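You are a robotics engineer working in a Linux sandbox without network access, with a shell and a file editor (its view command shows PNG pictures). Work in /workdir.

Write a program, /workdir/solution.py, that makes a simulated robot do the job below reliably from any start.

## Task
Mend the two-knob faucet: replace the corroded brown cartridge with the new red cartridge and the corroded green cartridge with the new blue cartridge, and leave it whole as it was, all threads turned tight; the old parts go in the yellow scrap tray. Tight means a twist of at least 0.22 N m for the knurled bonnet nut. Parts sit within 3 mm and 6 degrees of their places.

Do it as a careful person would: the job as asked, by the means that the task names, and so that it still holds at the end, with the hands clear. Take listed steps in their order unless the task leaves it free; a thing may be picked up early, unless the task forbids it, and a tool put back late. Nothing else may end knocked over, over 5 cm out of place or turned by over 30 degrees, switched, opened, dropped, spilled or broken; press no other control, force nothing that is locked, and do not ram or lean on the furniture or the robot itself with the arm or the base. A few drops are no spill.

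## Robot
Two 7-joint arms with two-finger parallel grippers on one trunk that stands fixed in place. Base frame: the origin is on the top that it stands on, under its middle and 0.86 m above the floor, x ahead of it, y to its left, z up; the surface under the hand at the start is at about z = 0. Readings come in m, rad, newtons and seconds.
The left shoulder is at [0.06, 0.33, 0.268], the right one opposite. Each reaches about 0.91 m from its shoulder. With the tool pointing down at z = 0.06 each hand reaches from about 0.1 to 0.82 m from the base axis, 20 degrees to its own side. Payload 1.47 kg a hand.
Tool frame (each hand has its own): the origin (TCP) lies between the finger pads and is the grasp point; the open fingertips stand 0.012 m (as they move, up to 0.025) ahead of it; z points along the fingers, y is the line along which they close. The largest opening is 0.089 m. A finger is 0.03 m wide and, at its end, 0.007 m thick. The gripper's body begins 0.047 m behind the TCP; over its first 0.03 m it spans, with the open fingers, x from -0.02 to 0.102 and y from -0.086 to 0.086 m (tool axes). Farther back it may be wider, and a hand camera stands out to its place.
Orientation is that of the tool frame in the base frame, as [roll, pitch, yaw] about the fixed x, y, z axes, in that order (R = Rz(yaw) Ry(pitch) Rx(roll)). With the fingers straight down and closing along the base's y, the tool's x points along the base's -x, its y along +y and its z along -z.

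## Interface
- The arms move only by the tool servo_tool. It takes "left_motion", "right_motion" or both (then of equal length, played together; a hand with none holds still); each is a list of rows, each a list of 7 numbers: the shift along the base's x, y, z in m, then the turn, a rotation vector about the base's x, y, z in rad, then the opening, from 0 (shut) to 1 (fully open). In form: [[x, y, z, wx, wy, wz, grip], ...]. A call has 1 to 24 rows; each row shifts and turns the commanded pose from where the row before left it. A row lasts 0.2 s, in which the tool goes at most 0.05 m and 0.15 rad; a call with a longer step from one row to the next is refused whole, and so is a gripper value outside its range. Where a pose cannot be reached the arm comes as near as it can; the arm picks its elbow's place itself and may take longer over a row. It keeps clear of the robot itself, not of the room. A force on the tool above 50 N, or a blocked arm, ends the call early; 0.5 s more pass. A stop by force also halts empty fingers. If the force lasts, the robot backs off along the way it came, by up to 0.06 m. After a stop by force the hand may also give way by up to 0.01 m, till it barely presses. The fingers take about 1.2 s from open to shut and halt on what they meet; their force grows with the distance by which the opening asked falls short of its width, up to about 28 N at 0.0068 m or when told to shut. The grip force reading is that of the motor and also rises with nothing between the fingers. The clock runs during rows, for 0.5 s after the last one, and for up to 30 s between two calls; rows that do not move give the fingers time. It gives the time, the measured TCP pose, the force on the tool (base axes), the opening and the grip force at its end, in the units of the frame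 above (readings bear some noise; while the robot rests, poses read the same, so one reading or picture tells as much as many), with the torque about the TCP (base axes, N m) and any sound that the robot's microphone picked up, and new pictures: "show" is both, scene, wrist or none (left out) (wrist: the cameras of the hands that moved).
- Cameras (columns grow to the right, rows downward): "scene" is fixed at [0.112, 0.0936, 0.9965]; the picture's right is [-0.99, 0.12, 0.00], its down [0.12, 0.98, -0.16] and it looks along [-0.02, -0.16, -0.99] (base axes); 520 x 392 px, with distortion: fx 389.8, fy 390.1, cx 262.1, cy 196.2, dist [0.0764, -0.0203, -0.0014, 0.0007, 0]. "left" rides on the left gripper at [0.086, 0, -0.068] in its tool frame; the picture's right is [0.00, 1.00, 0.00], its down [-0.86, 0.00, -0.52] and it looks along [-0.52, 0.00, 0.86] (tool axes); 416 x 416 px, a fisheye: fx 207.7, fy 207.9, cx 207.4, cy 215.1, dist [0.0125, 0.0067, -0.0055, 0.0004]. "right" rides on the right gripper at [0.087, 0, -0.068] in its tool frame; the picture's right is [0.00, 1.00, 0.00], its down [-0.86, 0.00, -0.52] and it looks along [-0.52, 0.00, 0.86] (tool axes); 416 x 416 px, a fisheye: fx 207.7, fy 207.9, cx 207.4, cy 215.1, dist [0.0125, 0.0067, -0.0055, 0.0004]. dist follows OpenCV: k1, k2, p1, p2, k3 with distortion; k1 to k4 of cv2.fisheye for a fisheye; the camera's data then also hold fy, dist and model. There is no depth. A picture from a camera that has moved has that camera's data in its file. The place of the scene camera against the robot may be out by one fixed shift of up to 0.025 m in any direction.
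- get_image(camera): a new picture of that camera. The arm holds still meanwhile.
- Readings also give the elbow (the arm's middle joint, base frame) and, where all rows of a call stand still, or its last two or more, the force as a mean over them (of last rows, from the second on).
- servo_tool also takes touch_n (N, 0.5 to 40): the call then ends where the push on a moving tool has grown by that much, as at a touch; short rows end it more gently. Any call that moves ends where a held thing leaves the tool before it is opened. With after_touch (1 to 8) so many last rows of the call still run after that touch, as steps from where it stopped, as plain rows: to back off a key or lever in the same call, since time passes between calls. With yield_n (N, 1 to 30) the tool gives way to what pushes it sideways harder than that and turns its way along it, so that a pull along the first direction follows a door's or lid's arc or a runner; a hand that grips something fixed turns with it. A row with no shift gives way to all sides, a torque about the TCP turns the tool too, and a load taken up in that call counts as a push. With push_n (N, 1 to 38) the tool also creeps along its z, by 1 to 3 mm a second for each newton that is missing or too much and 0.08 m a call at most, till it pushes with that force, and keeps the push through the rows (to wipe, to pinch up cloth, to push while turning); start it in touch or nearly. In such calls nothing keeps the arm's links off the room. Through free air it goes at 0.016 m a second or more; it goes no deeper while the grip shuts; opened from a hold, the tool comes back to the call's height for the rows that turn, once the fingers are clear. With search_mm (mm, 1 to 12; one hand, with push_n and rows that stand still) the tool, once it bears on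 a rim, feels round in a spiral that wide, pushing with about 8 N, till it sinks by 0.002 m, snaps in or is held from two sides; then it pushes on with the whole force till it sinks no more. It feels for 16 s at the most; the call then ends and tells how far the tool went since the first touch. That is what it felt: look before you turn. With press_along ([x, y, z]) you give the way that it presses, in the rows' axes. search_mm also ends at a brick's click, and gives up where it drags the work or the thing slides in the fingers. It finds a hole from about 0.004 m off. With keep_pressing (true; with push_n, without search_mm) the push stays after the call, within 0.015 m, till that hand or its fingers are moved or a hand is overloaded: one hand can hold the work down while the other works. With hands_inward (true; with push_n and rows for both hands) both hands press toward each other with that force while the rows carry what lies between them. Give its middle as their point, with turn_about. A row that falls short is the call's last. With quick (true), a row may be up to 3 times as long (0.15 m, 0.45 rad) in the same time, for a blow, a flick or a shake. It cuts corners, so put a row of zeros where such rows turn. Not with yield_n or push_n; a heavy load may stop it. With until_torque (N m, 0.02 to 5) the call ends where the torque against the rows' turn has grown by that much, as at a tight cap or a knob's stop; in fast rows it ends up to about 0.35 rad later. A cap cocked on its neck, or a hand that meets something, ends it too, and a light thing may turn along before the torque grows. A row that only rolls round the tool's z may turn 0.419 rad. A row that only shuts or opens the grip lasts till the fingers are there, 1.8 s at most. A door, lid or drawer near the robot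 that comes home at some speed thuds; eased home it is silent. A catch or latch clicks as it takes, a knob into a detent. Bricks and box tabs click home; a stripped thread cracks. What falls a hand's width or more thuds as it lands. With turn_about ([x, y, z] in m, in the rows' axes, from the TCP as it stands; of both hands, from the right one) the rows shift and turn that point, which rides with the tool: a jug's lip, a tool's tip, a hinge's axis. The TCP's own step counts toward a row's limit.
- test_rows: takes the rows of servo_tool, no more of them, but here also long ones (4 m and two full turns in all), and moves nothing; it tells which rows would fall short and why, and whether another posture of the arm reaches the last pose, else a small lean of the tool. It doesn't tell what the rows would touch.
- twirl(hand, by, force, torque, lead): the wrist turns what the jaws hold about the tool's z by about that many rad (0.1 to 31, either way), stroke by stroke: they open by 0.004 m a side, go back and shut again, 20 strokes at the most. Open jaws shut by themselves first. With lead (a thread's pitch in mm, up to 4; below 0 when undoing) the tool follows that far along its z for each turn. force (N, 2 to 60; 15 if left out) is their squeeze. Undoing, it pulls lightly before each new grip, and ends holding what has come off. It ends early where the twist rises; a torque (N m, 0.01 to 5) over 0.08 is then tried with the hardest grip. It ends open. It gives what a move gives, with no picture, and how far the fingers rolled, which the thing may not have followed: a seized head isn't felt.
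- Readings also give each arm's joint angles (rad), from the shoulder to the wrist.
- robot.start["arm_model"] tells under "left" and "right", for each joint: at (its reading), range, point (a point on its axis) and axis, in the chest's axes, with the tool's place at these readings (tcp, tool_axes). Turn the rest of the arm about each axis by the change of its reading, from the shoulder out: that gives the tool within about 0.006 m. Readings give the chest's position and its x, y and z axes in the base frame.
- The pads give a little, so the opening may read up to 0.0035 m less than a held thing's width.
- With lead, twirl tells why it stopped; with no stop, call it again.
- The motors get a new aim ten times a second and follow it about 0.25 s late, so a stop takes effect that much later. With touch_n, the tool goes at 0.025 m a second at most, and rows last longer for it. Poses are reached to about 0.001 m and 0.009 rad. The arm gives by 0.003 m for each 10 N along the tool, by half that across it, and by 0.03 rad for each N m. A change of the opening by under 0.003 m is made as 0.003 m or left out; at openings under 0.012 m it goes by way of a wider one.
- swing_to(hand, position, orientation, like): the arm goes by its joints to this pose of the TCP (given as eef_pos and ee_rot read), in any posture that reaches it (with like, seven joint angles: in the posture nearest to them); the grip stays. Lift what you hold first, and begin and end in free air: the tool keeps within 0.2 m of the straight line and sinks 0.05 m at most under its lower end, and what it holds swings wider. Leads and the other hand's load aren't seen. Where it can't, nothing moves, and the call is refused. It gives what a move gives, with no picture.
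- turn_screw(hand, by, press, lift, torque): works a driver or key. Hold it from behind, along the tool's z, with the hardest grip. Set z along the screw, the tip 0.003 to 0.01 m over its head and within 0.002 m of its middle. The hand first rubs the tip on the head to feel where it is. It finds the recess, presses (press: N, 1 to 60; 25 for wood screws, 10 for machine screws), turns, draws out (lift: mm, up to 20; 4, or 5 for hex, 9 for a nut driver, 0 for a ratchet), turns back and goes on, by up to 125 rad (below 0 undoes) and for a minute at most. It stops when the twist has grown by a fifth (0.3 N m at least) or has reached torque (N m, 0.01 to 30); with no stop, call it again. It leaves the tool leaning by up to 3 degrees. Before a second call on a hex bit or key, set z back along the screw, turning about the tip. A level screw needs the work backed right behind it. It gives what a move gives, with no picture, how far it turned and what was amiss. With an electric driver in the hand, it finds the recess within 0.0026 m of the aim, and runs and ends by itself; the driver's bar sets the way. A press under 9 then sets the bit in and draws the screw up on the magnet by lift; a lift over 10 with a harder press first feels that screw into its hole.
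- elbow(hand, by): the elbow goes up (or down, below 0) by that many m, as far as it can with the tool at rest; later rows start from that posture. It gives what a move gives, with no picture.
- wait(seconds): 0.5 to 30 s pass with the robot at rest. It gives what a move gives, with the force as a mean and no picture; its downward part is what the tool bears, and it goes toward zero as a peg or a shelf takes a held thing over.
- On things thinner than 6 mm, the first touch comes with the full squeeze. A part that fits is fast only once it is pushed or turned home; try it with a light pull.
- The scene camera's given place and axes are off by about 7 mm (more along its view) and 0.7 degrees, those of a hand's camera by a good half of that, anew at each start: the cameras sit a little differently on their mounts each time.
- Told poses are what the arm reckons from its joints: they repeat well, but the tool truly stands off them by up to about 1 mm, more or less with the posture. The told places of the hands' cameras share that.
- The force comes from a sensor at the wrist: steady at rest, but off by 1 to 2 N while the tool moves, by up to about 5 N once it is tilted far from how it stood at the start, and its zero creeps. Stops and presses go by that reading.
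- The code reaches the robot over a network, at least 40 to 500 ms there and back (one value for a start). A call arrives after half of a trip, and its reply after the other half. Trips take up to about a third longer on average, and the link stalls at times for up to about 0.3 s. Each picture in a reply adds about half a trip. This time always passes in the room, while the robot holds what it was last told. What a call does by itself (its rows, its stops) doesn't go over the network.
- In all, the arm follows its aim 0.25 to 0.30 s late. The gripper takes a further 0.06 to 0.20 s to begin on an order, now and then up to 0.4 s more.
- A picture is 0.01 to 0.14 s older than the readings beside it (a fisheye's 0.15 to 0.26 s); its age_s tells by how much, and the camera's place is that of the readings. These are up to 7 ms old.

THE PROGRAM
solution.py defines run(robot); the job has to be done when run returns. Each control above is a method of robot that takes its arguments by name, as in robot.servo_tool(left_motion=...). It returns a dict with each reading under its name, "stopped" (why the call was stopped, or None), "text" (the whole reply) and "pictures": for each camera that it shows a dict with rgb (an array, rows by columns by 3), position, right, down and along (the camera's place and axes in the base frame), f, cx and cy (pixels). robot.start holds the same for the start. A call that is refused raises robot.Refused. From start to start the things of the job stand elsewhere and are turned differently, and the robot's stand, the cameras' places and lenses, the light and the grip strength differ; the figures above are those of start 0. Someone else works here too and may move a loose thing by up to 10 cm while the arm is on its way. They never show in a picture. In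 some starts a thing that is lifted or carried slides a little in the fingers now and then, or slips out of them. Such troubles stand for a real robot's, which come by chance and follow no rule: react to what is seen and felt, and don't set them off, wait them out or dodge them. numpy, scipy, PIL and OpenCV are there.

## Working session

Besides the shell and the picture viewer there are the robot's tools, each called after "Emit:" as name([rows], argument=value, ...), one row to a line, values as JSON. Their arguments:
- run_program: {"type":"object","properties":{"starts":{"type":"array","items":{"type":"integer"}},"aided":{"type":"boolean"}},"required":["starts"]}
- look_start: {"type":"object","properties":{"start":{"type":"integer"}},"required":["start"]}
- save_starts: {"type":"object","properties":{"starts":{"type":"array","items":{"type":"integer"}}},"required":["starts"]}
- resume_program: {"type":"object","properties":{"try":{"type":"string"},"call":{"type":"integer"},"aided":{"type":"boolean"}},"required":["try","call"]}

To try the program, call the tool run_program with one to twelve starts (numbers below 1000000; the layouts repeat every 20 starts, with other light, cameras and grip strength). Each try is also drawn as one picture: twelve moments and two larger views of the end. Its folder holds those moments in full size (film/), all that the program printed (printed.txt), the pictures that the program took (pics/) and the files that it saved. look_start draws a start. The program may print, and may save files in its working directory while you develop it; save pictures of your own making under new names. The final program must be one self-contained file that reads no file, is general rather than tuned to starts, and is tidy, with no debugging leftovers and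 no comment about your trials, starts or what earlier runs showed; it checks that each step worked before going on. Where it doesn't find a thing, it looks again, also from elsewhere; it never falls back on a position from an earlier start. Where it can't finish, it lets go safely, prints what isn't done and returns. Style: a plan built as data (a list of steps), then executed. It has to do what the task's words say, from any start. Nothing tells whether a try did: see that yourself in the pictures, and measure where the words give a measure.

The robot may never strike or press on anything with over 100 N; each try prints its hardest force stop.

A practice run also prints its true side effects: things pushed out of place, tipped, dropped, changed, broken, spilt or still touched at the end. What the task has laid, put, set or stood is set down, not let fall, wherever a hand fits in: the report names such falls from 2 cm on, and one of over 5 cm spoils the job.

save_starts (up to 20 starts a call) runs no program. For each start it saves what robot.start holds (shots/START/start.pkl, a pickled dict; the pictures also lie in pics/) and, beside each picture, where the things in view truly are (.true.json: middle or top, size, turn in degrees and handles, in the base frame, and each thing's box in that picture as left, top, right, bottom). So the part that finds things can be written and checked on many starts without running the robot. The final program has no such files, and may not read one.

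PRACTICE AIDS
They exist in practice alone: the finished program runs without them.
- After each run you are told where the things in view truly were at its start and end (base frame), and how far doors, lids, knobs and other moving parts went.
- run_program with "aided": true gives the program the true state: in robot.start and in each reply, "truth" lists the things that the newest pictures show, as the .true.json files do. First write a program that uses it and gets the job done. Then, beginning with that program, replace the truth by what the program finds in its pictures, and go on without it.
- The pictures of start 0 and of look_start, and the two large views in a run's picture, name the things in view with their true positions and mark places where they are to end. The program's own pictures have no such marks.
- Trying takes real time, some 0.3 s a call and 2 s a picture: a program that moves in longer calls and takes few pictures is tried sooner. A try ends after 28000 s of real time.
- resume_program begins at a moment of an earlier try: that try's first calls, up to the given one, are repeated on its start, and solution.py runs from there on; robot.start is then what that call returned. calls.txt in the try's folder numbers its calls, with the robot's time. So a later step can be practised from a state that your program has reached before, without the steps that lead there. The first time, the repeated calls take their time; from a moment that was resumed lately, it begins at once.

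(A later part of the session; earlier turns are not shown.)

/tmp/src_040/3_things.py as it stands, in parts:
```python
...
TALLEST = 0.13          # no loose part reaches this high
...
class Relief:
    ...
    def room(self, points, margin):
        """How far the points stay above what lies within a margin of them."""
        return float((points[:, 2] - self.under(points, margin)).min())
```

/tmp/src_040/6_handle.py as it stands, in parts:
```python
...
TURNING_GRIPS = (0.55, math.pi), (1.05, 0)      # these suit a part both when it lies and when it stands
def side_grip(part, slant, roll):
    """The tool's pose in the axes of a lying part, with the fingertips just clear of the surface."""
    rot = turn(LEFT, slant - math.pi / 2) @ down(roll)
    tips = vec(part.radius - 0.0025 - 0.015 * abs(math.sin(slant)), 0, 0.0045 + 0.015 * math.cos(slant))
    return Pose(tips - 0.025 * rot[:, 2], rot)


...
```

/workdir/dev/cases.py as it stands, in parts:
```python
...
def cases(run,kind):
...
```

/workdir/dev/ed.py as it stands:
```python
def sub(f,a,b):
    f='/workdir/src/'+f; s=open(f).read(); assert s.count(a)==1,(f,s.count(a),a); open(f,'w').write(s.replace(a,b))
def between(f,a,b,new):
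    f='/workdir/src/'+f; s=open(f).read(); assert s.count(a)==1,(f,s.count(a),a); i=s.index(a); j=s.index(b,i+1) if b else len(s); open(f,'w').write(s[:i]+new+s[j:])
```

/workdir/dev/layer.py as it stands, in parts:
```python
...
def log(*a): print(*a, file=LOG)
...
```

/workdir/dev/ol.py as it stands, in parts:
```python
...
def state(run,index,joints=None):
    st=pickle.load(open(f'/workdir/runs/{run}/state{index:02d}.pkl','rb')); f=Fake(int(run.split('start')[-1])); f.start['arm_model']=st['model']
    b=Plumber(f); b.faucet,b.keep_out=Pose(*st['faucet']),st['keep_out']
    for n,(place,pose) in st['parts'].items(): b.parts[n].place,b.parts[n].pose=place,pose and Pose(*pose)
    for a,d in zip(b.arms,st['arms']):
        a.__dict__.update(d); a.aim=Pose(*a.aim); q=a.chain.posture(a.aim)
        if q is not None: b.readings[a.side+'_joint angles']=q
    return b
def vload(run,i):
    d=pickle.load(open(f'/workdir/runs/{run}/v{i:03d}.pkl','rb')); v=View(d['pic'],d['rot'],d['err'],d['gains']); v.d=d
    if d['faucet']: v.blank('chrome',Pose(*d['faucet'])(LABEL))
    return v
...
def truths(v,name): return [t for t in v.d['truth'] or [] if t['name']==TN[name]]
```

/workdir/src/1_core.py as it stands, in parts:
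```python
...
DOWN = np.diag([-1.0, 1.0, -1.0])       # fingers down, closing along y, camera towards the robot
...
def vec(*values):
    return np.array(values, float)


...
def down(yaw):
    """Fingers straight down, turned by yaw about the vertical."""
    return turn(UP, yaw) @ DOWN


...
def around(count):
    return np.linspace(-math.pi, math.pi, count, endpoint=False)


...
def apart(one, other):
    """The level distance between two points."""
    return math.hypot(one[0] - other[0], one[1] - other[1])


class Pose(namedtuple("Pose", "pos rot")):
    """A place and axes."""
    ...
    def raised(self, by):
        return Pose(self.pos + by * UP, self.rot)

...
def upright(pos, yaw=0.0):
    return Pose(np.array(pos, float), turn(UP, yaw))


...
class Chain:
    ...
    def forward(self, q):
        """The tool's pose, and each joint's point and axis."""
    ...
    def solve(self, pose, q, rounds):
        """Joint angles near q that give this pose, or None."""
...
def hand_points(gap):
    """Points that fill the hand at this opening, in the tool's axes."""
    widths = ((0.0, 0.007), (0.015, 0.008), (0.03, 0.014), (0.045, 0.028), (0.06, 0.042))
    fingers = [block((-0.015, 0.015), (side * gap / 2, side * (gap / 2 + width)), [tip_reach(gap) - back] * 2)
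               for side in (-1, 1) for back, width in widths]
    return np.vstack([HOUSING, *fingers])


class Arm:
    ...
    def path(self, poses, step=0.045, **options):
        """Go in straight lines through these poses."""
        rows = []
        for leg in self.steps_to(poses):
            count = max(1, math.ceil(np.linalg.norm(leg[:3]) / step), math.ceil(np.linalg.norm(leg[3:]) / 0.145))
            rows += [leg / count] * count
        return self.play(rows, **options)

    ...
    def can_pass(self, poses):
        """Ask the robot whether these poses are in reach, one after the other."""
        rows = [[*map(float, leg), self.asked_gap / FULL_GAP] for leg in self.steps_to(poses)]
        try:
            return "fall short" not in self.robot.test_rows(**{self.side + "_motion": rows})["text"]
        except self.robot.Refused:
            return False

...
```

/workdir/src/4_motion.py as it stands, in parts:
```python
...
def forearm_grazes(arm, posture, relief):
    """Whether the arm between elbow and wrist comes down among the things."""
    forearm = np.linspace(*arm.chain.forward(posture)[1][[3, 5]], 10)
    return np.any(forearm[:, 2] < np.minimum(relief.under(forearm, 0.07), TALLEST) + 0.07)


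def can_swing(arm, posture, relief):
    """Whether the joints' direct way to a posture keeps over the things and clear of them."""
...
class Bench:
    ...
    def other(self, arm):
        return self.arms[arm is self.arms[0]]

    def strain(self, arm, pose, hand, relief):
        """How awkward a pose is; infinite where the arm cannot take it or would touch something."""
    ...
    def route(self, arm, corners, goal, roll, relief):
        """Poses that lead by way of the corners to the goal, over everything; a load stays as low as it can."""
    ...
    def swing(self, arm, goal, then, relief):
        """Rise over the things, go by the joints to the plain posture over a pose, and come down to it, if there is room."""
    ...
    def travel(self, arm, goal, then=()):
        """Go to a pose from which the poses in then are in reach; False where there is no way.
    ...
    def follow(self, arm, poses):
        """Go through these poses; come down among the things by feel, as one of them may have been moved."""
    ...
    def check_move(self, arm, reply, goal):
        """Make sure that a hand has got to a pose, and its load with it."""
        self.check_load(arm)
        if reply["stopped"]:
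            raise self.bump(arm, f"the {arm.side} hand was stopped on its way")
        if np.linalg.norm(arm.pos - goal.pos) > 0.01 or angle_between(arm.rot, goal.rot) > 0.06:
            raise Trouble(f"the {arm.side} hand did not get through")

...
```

```bash
cd /workdir; cat > /tmp/e.py <<'E'
exec(open('/workdir/dev/ed.py').read())
between('4_motion.py','def can_swing(','class Bench:','''def can_swing(arm, first, last, relief):
    """Whether the joints' direct way between two postures keeps over the things and clear of them."""
    body, way = arm.body(), np.linspace(first, last, 50)
    places = [arm.chain.forward(joints)[0](body) for joints in way]
    floor = min(TALLEST, places[0][:, 2].min() - 0.005)
    for joints, points in zip(way, places):
        margin = min(0.02, *(0.002 + 0.2 * np.abs(points - end).max() for end in (places[0], places[-1])))
        if points[:, 2].min() < floor or relief.room(points, margin) < margin / 2 or forearm_grazes(arm, joints, relief):
            return False
    return True


def swing_way(arm, goal, relief):
    """Postures through which an arm can swing to a pose, directly or by way of places before the robot; or None."""
    first, last = arm.joints, arm.chain.posture(goal)
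    for shares in ((), (0.5,), (0.2,), (0.8,), (0.1, 0.6), (0.4, 0.9)) if last is not None else ():
        way = [first]
        for share in shares:
            _, y, z = arm.pos + share * (goal.pos - arm.pos)
            way.append(arm.chain.posture(Pose(vec(0.28, y, max(z, 0.22)), DOWN)))
            if way[-1] is not None:
                way[-1][6] = first[6] + share * (last[6] - first[6])
        if all(later is not None and can_swing(arm, earlier, later, relief) for earlier, later in zip(way, [*way[1:], last])):
            return [*way[1:], last]
    return None


''')
between('4_motion.py','''            posture = arm.chain.posture(end)
''','    def travel(self','''            way = swing_way(arm, end, relief)
            if way:
                with suppress(self.robot.Refused):
                    for posture in way:
                        self.check_move(arm, arm.swing(posture), arm.chain.forward(posture)[0])
                    if arm.can_pass([goal, *then]):
                        self.follow(arm, [goal])
                        return True
        return False

''')
E
python3 /tmp/e.py
cat > /tmp/a.py <<'E'
exec(open('/workdir/dev/ol.py').read())
for run in ('040_start64','040_start61','040_start60'):
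    b=state(run,3); part=b.parts['red cartridge']; res={}
    spots=b.spots(part,())
    relief=b.relief(but=[part]); hand=hand_points(0.031); full=b.relief()
    for spot,cost in spots[:24:2]:
      for arm in b.arms:
        for grip in TURNING_GRIPS:
          for yaw in around(12):
            part.pose=upright(part.pose.pos); 
            pose=spot@upright((0,0,0),yaw)@side_grip(part,*grip)
            s=b.strain(arm,pose,hand,relief)
            if s>6: continue
            arm.asked_gap=0.031; b.readings[arm.side+'_finger_gap']=0.031
            rest=Pose(vec(0.26, arm.sign * 0.57, 0.3), down(arm.sign * 1.4))
            out='none'
            for h in (0.14,0.17,0.21,0.06):
                p=pose.raised(h-pose(hand)[:,2].min()); q=arm.chain.solve(p,arm.chain.posture(pose),60)
                if q is None: continue
                b.readings[arm.side+'_joint angles']=q; b.readings[arm.side+'_eef_pos']=p.pos
                w=swing_way(arm,rest,relief)
                if w: 
                    out=(h,len(w)); break
            res[out]=res.get(out,0)+1
            if out=='none' and res[out]<6: print(run,arm.side,pose.pos,'wrist',pose((0,0,-0.25)),round(s,1))
    print(run,res)
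E
time python3 /tmp/a.py
```

```text
040_start64 left [0.2395 0.099  0.0424] wrist [0.0264 0.099  0.173 ] 2.0
040_start64 {(0.14, 2): 61, (0.17, 3): 2, (0.14, 1): 50, (0.17, 1): 3, 'none': 1}
040_start61 right [0.2757 0.2485 0.0456] wrist [0.3834 0.3108 0.2625] 2.7
040_start61 {(0.14, 2): 85, (0.14, 3): 1, (0.14, 1): 29, (0.17, 1): 1, (0.06, 2): 3, 'none': 1, (0.17, 2): 1}
040_start60 right [0.1628 0.1211 0.0424] wrist [-0.0217  0.2278  0.173 ] 5.9
040_start60 left [0.1599 0.1104 0.0424] wrist [-0.0532  0.1106  0.173 ] 2.1
040_start60 {(0.14, 1): 19, (0.14, 2): 61, (0.14, 3): 4, 'none': 2, (0.21, 3): 2, (0.17, 2): 1}
real	0m15.061s
user	0m15.088s
sys	0m0.072s
```

```bash
cd /workdir; cat > /tmp/e.py <<'E'
exec(open('/workdir/dev/ed.py').read())
between('4_motion.py','''        crossed = max(0.0''','    def route(self','''        wrist = pose((0, 0, -0.25))
        tucked = max(0.0, 0.24 - apart(wrist, self.other(arm).chain.points[0]), 0.17 - apart(wrist, (0, 0)))
        return 4 * max(0.0, 0.5 - arm.chain.margin(posture)) + 0.5 * cramped + 10 * stretched + 50 * tucked

''')
E
python3 /tmp/e.py; dev/build.sh "RESUME='/workdir/runs/040_start64/state02.pkl'" "UNTIL=4"
```

```text
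1872 solution.py
```

Emit:
resume_program(try="040_start64", call=189, aided=true)

```text
start 64: the program ran to its end; ended at 430 s after 142 calls; force stops 0; side effects: none; picture: runs/043_start64/film.png
truly, at the start (base frame, m): new red cartridge middle [0.423, -0.151, 0.026], turned -87.0 degrees; new blue cartridge middle [0.149, -0.223, 0.01], turned -89.0 degrees; chrome spout cover middle [0.301, -0.03, 0.096], turned -90.0 degrees; red faucet knob middle [0.335, 0.021, 0.106], turned -90.0 degrees; blue faucet knob middle [0.335, -0.081, 0.106], turned -90.0 degrees; scrap top [0.345, 0.178, 0.016], turned -90.0 degrees; yellow scrap tray middle [0.345, 0.178, 0.023], turned -90.0 degrees; brush washer key middle [0.46, -0.17, 0.038], slid to -0.0 (shut 0.0, open 0.003); faucet body middle [0.335, -0.03, 0.045], turned -90.0 degrees; shaker start key middle [0.46, 0.015, 0.035], slid to -0.0 (shut 0.0, open 0.003); shaker cradle middle [0.505, -0.002, 0.049], turned to -0.0 degrees (shut 0.0, open 8.0); charger switch middle [0.515, 0.19, 0.027], turned to -0.0 degrees (shut 0.0, open 50.0); brush washer middle [0.513, -0.19, 0.073], turned -90.0 degrees; battery charger middle [0.543, 0.15, 0.024], turned -90.0 degrees; rechargeable battery middle [0.536, -0.046, 0.058], turned 0.0 degrees; faucet repair board middle [0.295, -0.03, 0.02], turned -90.0 degrees
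truly, at the end (base frame, m): new red cartridge middle [0.232, 0.048, 0.042], turned -170.0 degrees; new blue cartridge middle [0.231, -0.112, 0.042], turned -103.0 degrees; chrome spout cover middle [0.302, -0.031, 0.096], turned -90.0 degrees; red faucet knob middle [0.336, 0.02, 0.106], turned -90.0 degrees; blue faucet knob middle [0.338, -0.201, 0.028], turned -90.0 degrees; corroded green cartridge middle [0.336, -0.082, 0.082], turned -90.0 degrees; scrap top [0.345, 0.178, 0.016], turned -90.0 degrees; brush washer key middle [0.46, -0.17, 0.038], slid to -0.0 (shut 0.0, open 0.003); faucet body middle [0.336, -0.031, 0.045], turned -90.0 degrees; faucet repair board middle [0.295, -0.03, 0.02], turned -90.0 degrees; brush washer middle [0.513, -0.19, 0.073], turned -90.0 degrees; rechargeable battery middle [0.536, -0.046, 0.058], turned 0.0 degrees; shaker start key middle [0.46, 0.015, 0.035], slid to -0.0 (shut 0.0, open 0.003); polish shaker middle [0.498, -0.01, 0.03], turned -90.0 degrees; shaker cradle middle [0.505, -0.002, 0.049], turned to -0.0 degrees (shut 0.0, open 8.0); toothbrush dock middle [0.59, -0.35, 0.021], turned -90.0 degrees
truly, parts that move: brush washer key slides from 0 (shut) to 3 (open) mm: -0 at the start, -0 to -0 on the way, -0 at the end; shaker start key slides from 0 (shut) to 3 (open) mm: -0 at the start, -0 to -0 on the way, -0 at the end; shaker cradle turns from 0 (shut) to 8 (open) degrees: -0 at the start, -0 to -0 on the way, -0 at the end; charger switch turns from 0 (shut) to 50 (open) degrees: -0 at the start, -0 to -0 on the way, -0 at the end; flosser switch turns from 0 (shut) to 50 (open) degrees: -0 at the start, -0 to -0 on the way, -0 at the end; nail lamp timer key slides from 0 (shut) to 3 (open) mm: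 -0 at the start, -0 to -0 on the way, -0 at the end; wax warmer dial turns from 0 (shut) to 200 (open) degrees: 0 at the start, 0 to 0 on the way, 0 at the end; wax warmer lid turns from 0 (shut) to 105 (open) degrees: -0 at the start, -0 to -0 on the way, -0 at the end
The faucet is mended.
```

```bash
cd /workdir; W=200 dev/L 043_start64 | grep -v "view\|ranked" | grep "swing\|test\|GLIDE\|TROUBLE\|=====\|REFUSED\|elbow\|touch_n': 8\|Error\|END" | head -70
```

```text
===== ('stand_up', 'blue cartridge') calls 189 t 272.2 real 07:34:49
         test: left hand FS: row 1 (row 1: BODY; short by 0.07 m and 0.0 rad; another posture of the arm reaches the last pose)
         test: left hand FS: row 1 (row 1: BODY; short by 0.105 m and 0.0 rad; another posture of the arm reaches the last pose)
         test: left hand FS: row 1 (row 1: BODY; short by 0.145 m and 0.0 rad; another posture of the arm reaches the last pose)
       GLIDE left [0.2312 0.0707 0.0876] -> [0.1734 -0.2234 0.0765]
         test: left hand FS: row 1 (row 1: BODY; short by 0.064 m and 0.0 rad; another posture of the arm reaches the last pose)
         test: left hand FS: row 1 (row 1: BODY; short by 0.064 m and 0.0 rad; another posture of the arm reaches the last pose)
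         test: left hand FS: row 1 (row 1: BODY; short by 0.064 m and 0.0 rad; another posture of the arm reaches the last pose)
         test: left hand FS: row 1 (row 1: BODY; short by 0.064 m and 0.0 rad; another posture of the arm reaches the last pose)
         test: left hand FS: row 1 (row 1: BODY; short by 0.07 m and 0.0 rad; another posture of the arm reaches the last pose)
         test: left hand FS: row 1 (row 1: BODY; short by 0.105 m and 0.0 rad; another posture of the arm reaches the last pose)
         test: left hand FS: row 1 (row 1: BODY; short by 0.145 m and 0.0 rad; another posture of the arm reaches the last pose)
       GLIDE left [0.2312 0.0707 0.0876] -> [0.1763 -0.2234 0.0767]
         test: left hand FS: row 1 (row 1: BODY; short by 0.064 m and 0.0 rad; another posture of the arm reaches the last pose)
         test: left hand FS: row 1 (row 1: BODY; short by 0.064 m and 0.0 rad; another posture of the arm reaches the last pose)
         test: left hand FS: row 1 (row 1: BODY; short by 0.064 m and 0.0 rad; another posture of the arm reaches the last pose)
         test: left hand FS: row 1 (row 1: BODY; short by 0.064 m and 0.0 rad; another posture of the arm reaches the last pose)
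         test: left hand FS: row 1 (row 1: BODY; short by 0.07 m and 0.0 rad; another posture of the arm reaches the last pose)
         test: left hand FS: row 1 (row 1: BODY; short by 0.105 m and 0.0 rad; another posture of the arm reaches the last pose)
         test: left hand FS: row 1 (row 1: BODY; short by 0.145 m and 0.0 rad; another posture of the arm reaches the last pose)
       GLIDE left [0.2312 0.0707 0.0876] -> [0.1734 -0.2234 0.0765]
         test: left hand FS: row 1, 2 (row 1: BODY; short by 0.065 m and 0.0 rad; another posture of the arm reaches the last pose)
         test: left hand FS: row 1 (row 1: BODY; short by 0.064 m and 0.0 rad; another posture of the arm reaches the last pose)
         test: left hand FS: row 1 (row 1: BODY; short by 0.064 m and 0.0 rad; another posture of the arm reaches the last pose)
         test: left hand FS: row 1 (row 1: BODY; short by 0.064 m and 0.0 rad; another posture of the arm reaches the last pose)
         test: left hand FS: row 1 (row 1: BODY; short by 0.07 m and 0.0 rad; another posture of the arm reaches the last pose)
         test: left hand FS: row 1 (row 1: BODY; short by 0.105 m and 0.0 rad; another posture of the arm reaches the last pose)
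         test: left hand FS: row 1 (row 1: BODY; short by 0.145 m and 0.0 rad; another posture of the arm reaches the last pose)
       GLIDE left [0.2312 0.0707 0.0876] -> [0.1763 -0.2234 0.0767]
         test: left hand FS: row 1, 2 (row 1: BODY; short by 0.065 m and 0.0 rad; another posture of the arm reaches the last pose)
         test: left hand FS: row 1 (row 1: BODY; short by 0.064 m and 0.0 rad; another posture of the arm reaches the last pose)
         test: left hand FS: row 1 (row 1: BODY; short by 0.064 m and 0.0 rad; another posture of the arm reaches the last pose)
         test: left hand FS: row 1 (row 1: BODY; short by 0.064 m and 0.0 rad; another posture of the arm reaches the last pose)
         test: left hand FS: row 1 (row 1: BODY; short by 0.07 m and 0.0 rad; another posture of the arm reaches the last pose)
       #219 l t279 swing_to 1 [0.3863 0.2228 0.1994] j-0.2 -0.5 0.1 2.7 0.9 1.1 -2.6 OFF 0.00 F [0.2, 0.3, -0.2] Tz -0.02 g 0.0309 
       #220 l t282 swing_to 1 [0.2606 0.5697 0.2993] j-0.8 -0.6 -0.1 2.4 -0.0 1.4 -2.6 OFF 0.07 F [-0.1, 0.3, 0.1] Tz 0.0 g 0.0309 
       #223 r t287 swing_to 1 [0.1758 -0.2233 0.1688] j0.4 -0.6 -0.0 2.8 0.2 1.5 0.3 OFF 0.02 F [0.2, 0.0, 0.3] Tz 0.0 g 0.0309 
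       #225 r t291 3 {'touch_n': 8} [0.1771 -0.2232 0.0768] j7 0.25 F [0.1, 0.2, 0.3] Tz 0.02 g 0.0309 
     #235 r t307 7 {'touch_n': 8} [0.3674 -0.2612 0.0679] j0.5 0.0 0.0 2.6 -0.6 0.9 -0.6 F [-0.2, 0.1, 0.1] Tz 0.0 g 0.0201 
       #243 r t316 swing_to 1 [0.2797 -0.2755 0.2198] j0.2 -0.9 0.0 2.8 0.0 1.3 0.1 OFF 0.01 F [0.1, -0.2, 0.1] Tz 0.0 g 0.0309 
       #244 r t318 swing_to 1 [0.3661 -0.2898 0.169] j-0.1 -0.4 -0.1 2.7 0.6 1.1 1.1 OFF 0.02 F [0.2, 0.2, 0.0] Tz 0.01 g 0.0309 
       #246 r t322 2 {'touch_n': 8} [0.366 -0.2902 0.0886] j7 0.84 F [0.4, -0.2, 0.1] Tz 0.03 g 0.0309 
===== ('take_off', 'blue knob') calls 260 t 342.2 real 07:36:24
       #263 r t346 swing_to 1 [0.2805 -0.0979 0.2205] j0.8 -0.5 -0.0 2.5 -0.0 1.1 -2.5 OFF 0.01 F [0.0, -0.1, -0.1] Tz -0.01 g 0.0309 
       #264 r t348 swing_to 1 [0.3552 0.0281 0.1897] j0.8 0.0 0.1 2.1 0.0 1.0 -2.3 OFF 0.06 F [0.0, 0.0, 0.1] Tz 0.0 g 0.0309 
       #269 r t351 swing_to 1 [0.3555 -0.0935 0.1896] j0.7 -0.3 -0.0 2.4 -0.0 1.0 -2.5 OFF 0.04 F [-0.1, 0.4, 0.0] Tz -0.01 g 0.0309 
       #274 r t356 swing_to 1 [0.4098 -0.3627 0.2471] j-0.1 -0.4 -0.0 2.4 -0.0 1.2 -2.5 OFF 0.02 F [0.0, 0.1, 0.3] Tz 0.0 g 0.0309 
       #275 r t358 swing_to 1 [0.2602 -0.5695 0.2995] j-0.8 -0.6 -0.0 2.4 -0.0 1.4 -2.6 OFF 0.06 F [0.1, 0.1, 0.0] Tz 0.0 g 0.0309 
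       #279 l t364 swing_to 1 [0.4349 0.308 0.2427] j0.0 -0.4 -0.1 2.5 0.2 1.0 -0.3 OFF 0.00 F [-0.1, 0.2, -0.1] Tz 0.0 g 0.0 
       #280 l t367 swing_to 1 [0.3357 0.0174 0.1858] j0.8 -0.3 -0.1 2.6 0.5 0.6 1.9 OFF 0.01 F [0.3, 0.5, -0.3] Tz -0.01 g 0.0 
     #284 r t374 swing_to 1 [0.4097 -0.3541 0.2339] j-0.0 -0.4 -0.0 2.4 -0.0 1.1 -0.1 OFF 0.01 F [0.1, -0.1, 0.2] Tz 0.0 g 0.0309 
     #285 r t377 swing_to 1 [0.3359 -0.082 0.1632] j0.7 -0.2 -0.0 2.5 -0.0 0.9 2.3 OFF 0.01 F [0.0, 0.0, 0.2] Tz 0.0 g 0.0309 
     #320 l t413 swing_to 1 [0.3728 0.3832 0.2731] j-0.1 -0.6 -0.1 2.5 0.1 1.2 -0.4 OFF 0.01 F [0.0, 0.2, -0.1] Tz -0.01 g 0.0 
     #321 l t416 swing_to 1 [0.26 0.5698 0.2995] j-0.8 -0.6 -0.1 2.4 -0.0 1.4 -2.6 OFF 0.06 F [-0.1, 0.2, -0.2] Tz -0.01 g 0.0 
     #326 r t424 4 {'touch_n': 8} [0.3381 -0.2025 0.0654] j7 2.05 F [0.1, 0.4, -0.2] Tz -0.01 g 0.0405 
END 07:38:44
```

```bash
cd /workdir; ls runs | tail -4; diff -rq src /tmp/src_040; sed -n 1,48p src/4_motion.py | head -60; dev/build.sh "RESUME='/workdir/runs/040_start72/state03.pkl'" "UNTIL=4"
```

```text
040_start79
041_start69
042_start69
043_start64
Files src/1_core.py and /tmp/src_040/1_core.py differ
Files src/4_motion.py and /tmp/src_040/4_motion.py differ
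Files src/7_job.py and /tmp/src_040/7_job.py differ


# ---------------------------------------------------------------- moving among the things

Option = namedtuple("Option", "arm pose cost", defaults=[0.0])


def forearm_grazes(arm, posture, relief):
    """Whether the arm between elbow and wrist comes down among the things."""
    forearm = np.linspace(*arm.chain.forward(posture)[1][[3, 5]], 10)
    return np.any(forearm[:, 2] < np.minimum(relief.under(forearm, 0.07), TALLEST) + 0.07)


def can_swing(arm, first, last, relief):
    """Whether the joints' direct way between two postures keeps over the things and clear of them."""
    body, way = arm.body(), np.linspace(first, last, 50)
    places = [arm.chain.forward(joints)[0](body) for joints in way]
    floor = min(TALLEST, places[0][:, 2].min() - 0.005)
    for joints, points in zip(way, places):
        margin = min(0.02, *(0.002 + 0.2 * np.abs(points - end).max() for end in (places[0], places[-1])))
        if points[:, 2].min() < floor or relief.room(points, margin) < margin / 2 or forearm_grazes(arm, joints, relief):
            return False
    return True


def swing_way(arm, goal, relief):
    """Postures through which an arm can swing to a pose, directly or by way of places before the robot; or None."""
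    first, last = arm.joints, arm.chain.posture(goal)
    for shares in ((), (0.5,), (0.2,), (0.8,), (0.1, 0.6), (0.4, 0.9)) if last is not None else ():
        way = [first]
        for share in shares:
            _, y, z = arm.pos + share * (goal.pos - arm.pos)
            way.append(arm.chain.posture(Pose(vec(0.28, y, max(z, 0.22)), DOWN)))
            if way[-1] is not None:
                way[-1][6] = first[6] + share * (last[6] - first[6])
        if all(later is not None and can_swing(arm, earlier, later, relief) for earlier, later in zip(way, [*way[1:], last])):
            return [*way[1:], last]
    return None


class Bench:
    """Knows where the things are, and moves the hands so that they keep clear of them."""

    def __init__(self, robot):
        self.robot, self.readings = robot, dict(robot.start)
        self.arms = [Arm(robot, self.readings, side) for side in ("right", "left")]
        self.faucet, self.keep_out, self.bumps = None, [], []
        parts = [Part("cover", cover(), 0, "seat"), Part("tray", tray())]
1872 solution.py
```

Emit:
resume_program(try="040_start72", call=190, aided=true)

```text
start 72: the program ran to its end; ended at 358 s after 69 calls; force stops 0; side effects: none; picture: runs/044_start72/film.png
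truly, at the start (base frame, m): new red cartridge middle [0.152, -0.081, 0.01], turned 89.0 degrees; new blue cartridge middle [0.268, -0.113, 0.042], turned 142.0 degrees; chrome spout cover middle [0.301, 0.02, 0.096], turned -90.0 degrees; red faucet knob middle [0.335, 0.071, 0.106], turned -90.0 degrees; blue faucet knob middle [0.335, -0.031, 0.106], turned -90.0 degrees; scrap top [0.345, 0.228, 0.016], turned -90.0 degrees; brush washer key middle [0.46, -0.12, 0.038], slid to -0.0 (shut 0.0, open 0.003); brush washer middle [0.513, -0.14, 0.073], turned -90.0 degrees; yellow scrap tray middle [0.345, 0.228, 0.023], turned -90.0 degrees; charger switch middle [0.515, 0.24, 0.027], turned to -0.0 degrees (shut 0.0, open 50.0); rechargeable battery middle [0.536, 0.004, 0.058], turned 0.0 degrees; nail lamp timer key middle [0.498, 0.438, 0.086], slid to -0.0 (shut 0.0, open 0.003); toothbrush dock plug middle [0.726, -0.24, 0.192], turned -90.0 degrees; faucet body middle [0.335, 0.02, 0.045], turned -90.0 degrees; shaker cradle middle [0.505, 0.048, 0.049], turned to -0.0 degrees (shut 0.0, open 8.0); shaker start key middle [0.46, 0.065, 0.035], slid to -0.0 (shut 0.0, open 0.003)
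truly, at the end (base frame, m): new red cartridge middle [0.232, 0.129, 0.042], turned -6.0 degrees; new blue cartridge middle [0.268, -0.113, 0.042], turned 142.0 degrees; chrome spout cover middle [0.302, 0.02, 0.096], turned -90.0 degrees; red faucet knob middle [0.336, 0.071, 0.106], turned -90.0 degrees; blue faucet knob middle [0.346, -0.171, 0.028], turned -90.0 degrees; corroded green cartridge middle [0.336, -0.031, 0.082], turned -90.0 degrees; scrap top [0.345, 0.228, 0.016], turned -90.0 degrees; brush washer key middle [0.46, -0.12, 0.038], slid to -0.0 (shut 0.0, open 0.003); brush washer middle [0.513, -0.14, 0.073], turned -90.0 degrees; faucet body middle [0.336, 0.02, 0.045], turned -90.0 degrees; faucet repair board middle [0.295, 0.02, 0.02], turned -90.0 degrees; rechargeable battery middle [0.536, 0.004, 0.058], turned 0.0 degrees; shaker start key middle [0.46, 0.065, 0.035], slid to -0.0 (shut 0.0, open 0.003); polish shaker middle [0.498, 0.04, 0.03], turned -90.0 degrees; shaker cradle middle [0.505, 0.048, 0.049], turned to -0.0 degrees (shut 0.0, open 8.0); toothbrush dock middle [0.59, -0.3, 0.021], turned -90.0 degrees
truly, parts that move: brush washer key slides from 0 (shut) to 3 (open) mm: -0 at the start, -0 to -0 on the way, -0 at the end; charger switch turns from 0 (shut) to 50 (open) degrees: -0 at the start, -0 to -0 on the way, -0 at the end; nail lamp timer key slides from 0 (shut) to 3 (open) mm: -0 at the start, -0 to -0 on the way, -0 at the end; shaker cradle turns from 0 (shut) to 8 (open) degrees: -0 at the start, -0 to -0 on the way, -0 at the end; shaker start key slides from 0 (shut) to 3 (open) mm: -0 at the start, -0 to -0 on the way, -0 at the end; flosser switch turns from 0 (shut) to 50 (open) degrees: -0 at the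 start, -0 to -0 on the way, -0 at the end; wax warmer dial turns from 0 (shut) to 200 (open) degrees: 0 at the start, 0 to 0 on the way, 0 at the end; wax warmer lid turns from 0 (shut) to 105 (open) degrees: -0 at the start, -0 to -0 on the way, -0 at the end
The faucet is mended.
```

```bash
cd /workdir; W=200 dev/L 044_start72 | grep "swing\|test\|GLIDE\|TROUBLE\|=====\|REFUSED\|elbow\|touch_n': 8\|Error\|END" | head -30; cat dev/cases.py; cat dev/rk.py; cat src/2_view.py
```

```text
===== ('take_off', 'blue knob') calls 190 t 267.4 real 08:19:08
       #193 r t272 swing_to 1 [0.3997 -0.2345 0.2422] j0.6 -0.3 0.0 2.4 -0.5 1.3 0.3 OFF 0.01 F [0.0, -0.1, -0.4] Tz -0.01 g 0.0308 
       #194 r t275 swing_to 1 [0.2802 -0.4303 0.2737] j-0.4 -0.8 -0.0 2.6 -0.0 1.4 -1.6 OFF 0.01 F [-0.1, -0.1, -0.4] Tz 0.01 g 0.0308 
       #195 r t277 swing_to 1 [0.2596 -0.5709 0.3003] j-0.8 -0.6 -0.1 2.4 -0.0 1.4 -2.6 OFF 0.06 F [-0.1, 0.1, -0.5] Tz 0.0 g 0.0308 
       #198 l t280 swing_to 1 [0.3543 0.0784 0.1889] j0.7 -0.2 0.0 2.4 0.0 1.0 -2.4 OFF 0.02 F [-0.8, -0.1, -0.2] Tz 0.0 g 0.0888 
       #203 l t284 swing_to 1 [0.3561 -0.0406 0.1906] j0.8 0.1 0.1 2.1 -0.0 1.0 -2.2 OFF 0.14 F [-0.7, 0.1, 0.0] Tz 0.02 g 0.0888 
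       #209 l t294 swing_to 1 [0.3355 0.0683 0.1862] j0.7 -0.4 -0.1 2.7 0.5 0.7 1.8 OFF 0.05 F [0.1, 0.6, 0.4] Tz -0.01 g 0.0 
     #213 r t301 swing_to 1 [0.4269 -0.3373 0.2367] j0.0 -0.4 -0.0 2.4 -0.0 1.1 -0.1 OFF 0.01 F [0.0, -0.3, -0.2] Tz 0.0 g 0.0308 
     #214 r t304 swing_to 1 [0.3354 -0.0313 0.1627] j0.8 -0.1 0.1 2.4 0.0 0.9 2.4 OFF 0.06 F [-0.1, -0.5, -0.2] Tz 0.0 g 0.0308 
     #248 l t340 swing_to 1 [0.3535 0.4067 0.2725] j-0.2 -0.7 -0.2 2.5 0.1 1.2 -0.5 OFF 0.01 F [0.2, 0.3, 0.0] Tz 0.0 g 0.0 
     #249 l t344 swing_to 1 [0.2603 0.5701 0.3002] j-0.8 -0.6 -0.0 2.4 -0.0 1.4 -2.6 OFF 0.06 F [-0.4, 0.3, -0.3] Tz 0.01 g 0.0 
     #254 r t352 4 {'touch_n': 8} [0.3465 -0.1708 0.066] j7 2.11 F [0.0, -0.2, -0.5] Tz 0.0 g 0.0405 
END 08:21:34
exec(open('/workdir/dev/ol.py').read())
MID = {'cover': (-0.034, 0, 0.052), 'tray': (0, 0, 0.011), 'knob': (0, 0, 0.016), 'nut': (0, 0, 0.0085), 'cartridge': (0, 0, 0.03)}
def cases(run,kind):
    out=[]; vs=[]; pend=None
    for l in open(f'/workdir/runs/{run}/log.txt'):
        m=re.match(r'\s*view (\d+)',l)
        if m:
            vs.append(int(m.group(1)))
            if pend: out.append((pend,[vs[-1]])); pend=None
        elif '> locate' in l or '< ranked' in l or '< confirm' in l: vs=[]
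        elif '> ranked' in l and kind=='ranked' and 2<=len(vs)<=8: out.append((re.search(r'ranked (.*?) +cpu',l).group(1),list(vs)))
        elif '> confirm' in l and kind=='confirm': pend=re.search(r'confirm \w+ (.*?) +cpu',l).group(1)
    return out
_B={}
def bench(run,v):
    if run not in _B:
        b=Plumber(Fake(int(run.split('start')[-1])))
        try: without(b,run)
        except Exception: pass
        _B[run]=b
    b=_B[run]; b.faucet=Pose(*v.d['faucet'])
    for n,(place,pose) in v.d['parts'].items(): b.parts[n].place,b.parts[n].pose=place,pose and Pose(*pose)
    return b
def truth_for(b,name,vs):
    ts=[t for v in vs for t in truths(v,name)]
    if 'nut' in name:
        o=b.parts['blue nut' if name=='red nut' else 'red nut']
        ts=[t for t in ts if o.pose is None or apart(t['centre'],o.pose.pos)>0.015]
    return ts[-1] if ts else None
def show(part,pose,t):
    m=pose(MID[part.kind.name])
    return 'tilt %.0f err %s'%(math.degrees(pose.tilt), np.round((m-t['centre'])*1000).astype(int) if t else '?')
exec(open('/workdir/dev/cases.py').read())
def test(runs,pat,limit=4,sizes=(2,3)):
    for run in runs:
        seen={}
        for name,ids in cases(run,'ranked'):
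            if not re.search(pat,name) or len(ids) not in sizes: continue
            vs=[vload(run,i) for i in ids]; b=bench(run,vs[-1]); part=b.parts[name]; t=truth_for(b,name,vs)
            if not t or sum(v.shows(np.array(t['centre'])) for v in vs)<2: continue
            if len(ids)<4 and np.mean([apart(v.d['pos'],t['centre']) for v in vs])>0.13: continue
            k=(name,tuple(np.round(t['centre'],2))); seen[k]=seen.get(k,0)+1
            if seen[k]>limit: continue
            t0=time.process_time()
            r=sorted([(b.rating(part,vs,p),p) for p in b.poses_for(part,vs)],key=lambda x:-x[0])
            print(run[-2:],name,ids[0],'true tilt',t['tilt'],'|',' | '.join('%.2f %s'%(q,show(part,p,t)) for q,p in r[:3]),'%.0fs'%(time.process_time()-t0))
R31=[os.path.basename(r) for r in sorted(glob.glob('/workdir/runs/031_*'))]
R34=[os.path.basename(r) for r in sorted(glob.glob('/workdir/runs/034_*'))]
def check(runs,pat,limit=2,sizes=(2,3)):
    import io,contextlib
    s=io.StringIO()
    with contextlib.redirect_stdout(s): test(runs,pat,limit,sizes)
    n=0
    for l in s.getvalue().splitlines():
        n+=1; m=re.search(r'true tilt (\d+) \| (-?[\d.]+) tilt (\d+) err \[(.*?)\]',l)
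        if not m or abs(int(m.group(1))-int(m.group(3)))>12 or float(m.group(2))<0.3 or max(abs(int(x)) for x in m.group(4).split())>3: print(l[:130])
    print(n,'cases')


# ---------------------------------------------------------------- pictures

def ramp(value, middle, width):
    return np.clip((value - middle) / width, -1, 1)


# From -1 (not at all) to 1 (fully), given red, green and blue as shares of the brightest of them,
# and the pixel's brightness as a share of that of its surroundings.
COLOURS = {
    "red": lambda r, g, b, lit: ramp(r - g - abs(g - b), 0.3, 0.2),
    "blue": lambda r, g, b, lit: ramp(b - np.maximum(r, g), 0.17, 0.2),
    "white": lambda r, g, b, lit: ramp(np.minimum(np.minimum(r, g), b), 0.62, 0.15).clip(-0.4),
    "stem": lambda r, g, b, lit: np.minimum(ramp(b, 0.3, -0.1), ramp(g, 0.4, 0.1)).clip(-0.4),
    "brass": lambda r, g, b, lit: np.maximum(ramp(b + 0.6 * (1 - r), 0.23, -0.07), ramp(g - b, 0.42, 0.08)),
    "yellow": lambda r, g, b, lit: np.minimum(ramp(g - b, 0.44, 0.1), ramp(g - r, -0.35, 0.06)),
    "green": lambda r, g, b, lit: np.minimum(ramp(g - r, 0.03, 0.12), ramp(g - b, 0.14, 0.08)).clip(-0.5),
    "brown": lambda r, g, b, lit: np.minimum(ramp(r - 2 * g + b, 0.06, 0.04), ramp(g - b, 0.09, 0.05)).clip(-0.5),
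    "chrome": lambda r, g, b, lit: ramp(np.ptp([r, g, b], axis=0), 0.3, -0.09).clip(-0.3),
    "metal": lambda r, g, b, lit: ramp(np.ptp([r, g, b], axis=0), 0.315, -0.09),
    "dark": lambda r, g, b, lit: ramp(lit, 0.55, -0.25),
}

# A convex piece of a thing: it shows its colour (weight above 0), only hides what is behind it (0),
# or is a border in which the colour must not go on (below 0). A ground lies behind all the other pieces.
Mark = namedtuple("Mark", "points colour weight ground", defaults=[False])


class View:
    """A picture from a hand's fisheye camera, whose mounting error is given in the tool's axes."""

    def __init__(self, picture, tool, error=np.zeros(6), gains=np.ones(3)):
        self.picture, self.tool, self.gains = picture, tool, gains
        self.focal, self.middle = vec(picture["f"], picture["fy"]), vec(picture["cx"], picture["cy"])
        self.bend = [*picture["dist"][::-1], 1]
        self.origin = np.array(picture["position"]) + tool @ error[:3]
        self.axes = np.array([picture["right"], picture["down"], picture["along"]]) @ spun(tool @ error[3:]).T
        self.size = np.array(picture["rgb"].shape[1::-1])
        self.maps = {}

    def project(self, points):
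        """The pixels of points."""
        local = (points - self.origin) @ self.axes.T
        off = np.hypot(local[..., 0], local[..., 1]) + 1e-9
        angle = np.minimum(np.arctan2(off, local[..., 2]), 1.5)
        return local[..., :2] * (angle * np.polyval(self.bend, angle ** 2) / off)[..., None] * self.focal + self.middle

    def on_level(self, pixel, z):
        """The point at this height, or the points at these heights, that a pixel shows."""
        plane = (pixel - self.middle) / self.focal
        off = angle = np.linalg.norm(plane) + 1e-9
        for _ in range(5):
            angle = off / np.polyval(self.bend, angle ** 2)
        ray = vec(*(plane / off * math.sin(angle)), math.cos(angle)) @ self.axes
        return self.origin + np.multiply.outer(z - self.origin[2], ray / min(ray[2], -0.05))

    def shows(self, points):
        """Whether points lie in the clear part of the picture, ahead of the fingers."""
        pixels = self.project(points)
        return (np.linalg.norm(pixels - self.middle, axis=-1) < 195) & (pixels[..., 1] < self.middle[1] + 80)

    def sample(self, image, points):
        """The values of an image of this view where it shows the points."""
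        pixels = np.clip(np.round(self.project(points)).astype(int), 0, self.size - 1)
        return image[pixels[..., 1], pixels[..., 0]]

    def shade(self, colour):
        """How much each pixel has of a colour."""
        if colour not in self.maps:
            rgb = (self.picture["rgb"] * self.gains).astype(np.float32)
            bright = rgb.max(2)
            lit = bright / (cv2.morphologyEx(bright, cv2.MORPH_CLOSE, np.ones((35, 35), np.uint8)) + 10)
            trust = 1 if colour == "dark" else np.clip((bright - 22) / 25, 0, 1)
            self.maps[colour] = trust * COLOURS[colour](*np.moveaxis(rgb, 2, 0) / (bright + 10), lit)
        return self.maps[colour]

    def blank(self, colour, points):
        """Let a colour count for nothing within the outline of these points."""
        cv2.fillConvexPoly(self.shade(colour), cv2.convexHull(np.round(self.project(points)).astype(np.int32)), 0)

    def has(self, colour, point, reach):
        """Whether a colour shows within this reach of a point."""
        return self.sample(self.shade(colour), point + reach * block(*[(-0.015, 0.015)] * 3) / 0.015).max() > 0.2

    def blobs(self, colour):
        """The middles and areas of the patches of a colour."""
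        _, _, stats, middles = cv2.connectedComponentsWithStats((self.shade(colour) > 0.2).astype(np.uint8))
        return [(middle, area) for middle, area in zip(middles[1:], stats[1:, cv2.CC_STAT_AREA]) if area >= 6]

    def match(self, marks, pose):
        """Paint the marks at a pose, near ones first; give the pixels that bear them out, and all their pixels."""
        free = np.ones(self.size[::-1], np.float32)
        score = area = 0.0
        eye = pose.inverse()(self.origin)
        for mark in sorted(marks, key=lambda m: (m.weight < 0, m.ground, np.linalg.norm(m.points.mean(0) - eye))):
            hull = cv2.convexHull(self.project(pose(mark.points)).astype(np.float32))[:, 0]
            left, top = np.maximum(hull.min(0), 0).astype(int)
            right, bottom = np.minimum(hull.max(0) + 2, self.size).astype(int)
            if len(hull) < 3 or right <= left or bottom <= top:
                continue
            edges = np.roll(hull, -1, 0) - hull
            edges /= np.hypot(*edges.T)[:, None] + 1e-9
            across = edges[:, 1:] * (hull[:, :1] - np.arange(left, right, dtype=np.float32))
            along = edges[:, :1] * (np.arange(top, bottom, dtype=np.float32) - hull[:, 1:])
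            window = np.s_[top:bottom, left:right]
            painted = np.clip((across[:, None] + along[:, :, None]).min(0) + 0.5, 0, 1) * free[window]
            free[window] -= painted
            if mark.weight:
                shade = self.shade(mark.colour)[window]
                score += mark.weight * float((painted * (shade if mark.weight > 0 else np.maximum(shade, 0))).sum())
                area += max(mark.weight, 0) * float(painted.sum())
        return score, area

    def quality(self, marks, pose):
        """How well the picture bears out the marks at a pose, from -1 to 1."""
        score, area = self.match(marks, pose)
        return score / (area + 4)


def score(views, marks, pose):
    return sum(view.match(marks, pose)[0] for view in views)


def fit(views, marks, pose, shifts=(AHEAD, LEFT), turns=()):
    """The pose near this one, shifted along and turned about the given axes, that the views bear out best."""
    pivot = pose(np.vstack([mark.points for mark in marks]).mean(0))
    shifts, turns = np.reshape(shifts, (-1, 3)), np.reshape(turns, (-1, 3))

    def moved(x):
        spin = spun(0.06 * x[len(shifts):] @ turns)
        return Pose(pivot + spin @ (pose.pos - pivot) + 0.002 * x[:len(shifts)] @ shifts, spin @ pose.rot)

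    count = len(shifts) + len(turns)
    best = minimize(lambda x: -score(views, marks, moved(x)), np.zeros(count), method="Nelder-Mead",
                    options={"initial_simplex": np.vstack([np.zeros(count), np.eye(count)]),
                             "xatol": 0.03, "fatol": 0.1, "maxfev": 60 * count})
    return moved(best.x)
```

```bash
cd /workdir; cat > /tmp/a.py <<'E'
exec(open('/workdir/dev/rk.py').read())
runs=[os.path.basename(r) for r in sorted(glob.glob('/workdir/runs/0[234]*')) if os.path.exists(r+'/log.txt') and os.path.exists(r+'/v001.pkl')]
for run in runs:
    try: cs=[c for c in cases(run,'ranked') if c[0]=='cover']
    except Exception as e: print(run,e); continue
    seen={}
    for name,ids in cs:
        try: vs=[vload(run,i) for i in ids]
        except Exception as e: continue
        ts=[t for v in vs for t in truths(v,name)]
        if ts: seen.setdefault((tuple(np.round(ts[-1]['centre'],2)),ts[-1]['tilt'],ts[-1]['yaw']),[]).append((ids[0],len(ids)))
    for k,v in seen.items(): print(run,k,len(v),v[:5])
E
python3 /tmp/a.py; cat dev/drop.py
```

```text
025_start43 ((0.29, -0.18, 0.05), 0, -180.0) 1 [(41, 3)]
029_start41 ((0.31, -0.22, 0.05), 0, -180.0) 31 [(16, 3), (20, 3), (24, 3), (28, 3), (34, 3)]
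031_start45 ((0.07, -0.13, 0.05), 0, -90.0) 1 [(47, 3)]
031_start47 ((0.07, -0.13, 0.05), 0, -90.0) 15 [(49, 3), (52, 8), (60, 3), (63, 3), (66, 8)]
031_start50 ((0.1, -0.1, 0.05), 0, -90.0) 21 [(41, 3), (44, 3), (47, 8), (55, 3), (58, 8)]
031_start53 ((0.3, -0.21, 0.05), 40, -87.0) 59 [(94, 3), (97, 8), (105, 3), (108, 3), (111, 3)]
031_start56 ((0.25, -0.21, 0.05), 0, -180.0) 2 [(43, 3), (81, 3)]
033_start53 ((0.31, -0.21, 0.05), 41, -88.0) 2 [(4, 3), (7, 3)]
037_start63 ((0.1, -0.1, 0.05), 0, -90.0) 1 [(3, 3)]
040_start78 ((0.19, 0.03, 0.05), 31, 101.0) 27 [(38, 3), (41, 3), (44, 8), (52, 3), (55, 8)]
import random
def drop(self, part):
    rng = random.Random(NCALL[0])
    hover = {'knob': 0.036, 'nut': 0.062, 'cartridge': 0.04, 'cover': 0.082}[part.kind.name]
    places = [(self.seat(part) @ upright((0, 0, 0), yaw), 0) for yaw in (around(12) if part.kind.name != 'cover' else [0])]
    arm = self.pick(part, self.hands_for(part, places, but=self.fitted(part)))
    goal = Pose((self.seat(part) @ top_grip(part, 0)).raised(hover).pos, arm.aim.rot)
    poses = self.route(arm, [], goal, 0, self.relief())
    arm.path(poses[:max(2, round(rng.uniform(0.3, 1.0) * len(poses)))])
    where = arm.pose @ arm.load_pose
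    arm.jaws(part.kind.opening); arm.jaws(0)
    with suppress(Trouble): self.check_load(arm)
    self.back_off()
    self.look(at_height(where.pos, 0.3))
    t = true_of(part, where.pos)
    print('DROP', part.name, 'from', np.round(self.faucet.inverse()(where.pos), 3), part.place, '->', t and (np.round(self.faucet.inverse()(vec(*t['centre'])), 3), t.get('tilt')))
def regain(self, part):
    t0 = self.readings['time']
    if part.place == 'seat': self.take_off(part)
    self.stand_up(part)
    self.pick(part); self.park(part)
    print('  regained', part.name, 'in %.0f s' % (self.readings['time'] - t0), err(part, part.pose))
def unseat(self, old):
    if old.place == 'seat': self.pull_cartridge(old)
    self.park(old)
Plumber.drop, Plumber.regain, Plumber.unseat = drop, regain, unseat
def _run(robot):
    p = Plumber(robot); lost = set()
    for step in PLAN:
        if step[-1] in lost: continue
        if not attempt(p, *step):
            print('FAILED', step); lost.add(step[-1])
            if step[0] not in ('drop', 'regain'): return
            attempt(p, 'withdraw')
ATTEMPTS = 3
DROPS = lambda *names: [(a, n) for n in names for a in ('drop', 'regain')]
def flip(self, part):
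    if not part.lies and not getattr(part, 'flipped', 0):
        part.flipped = 1
        pose = part.pose @ Pose(part.height * UP, turn(AHEAD, math.pi))
        confirm = Plumber.confirm; Plumber.confirm = lambda *a: True
        try:
            part.pose = pose
            while part.lies:
                self.pick(part); self.park(part)
        finally: Plumber.confirm = confirm
        self.locate(part)
        print('FLIPPED', part.name, err(part, part.pose))
Plumber.flip = flip
def blind(self, part):
    """believe that it is upright"""
    if part.lies: part.pose = upright(at_height(part.pose.pos, part.pose(part.points)[:, 2].min()))
Plumber.blind = blind
def mislead(self, part):
    part.pose = Pose(part.pose.pos + (0, 0.08, 0), part.pose.rot)
Plumber.mislead = mislead
```

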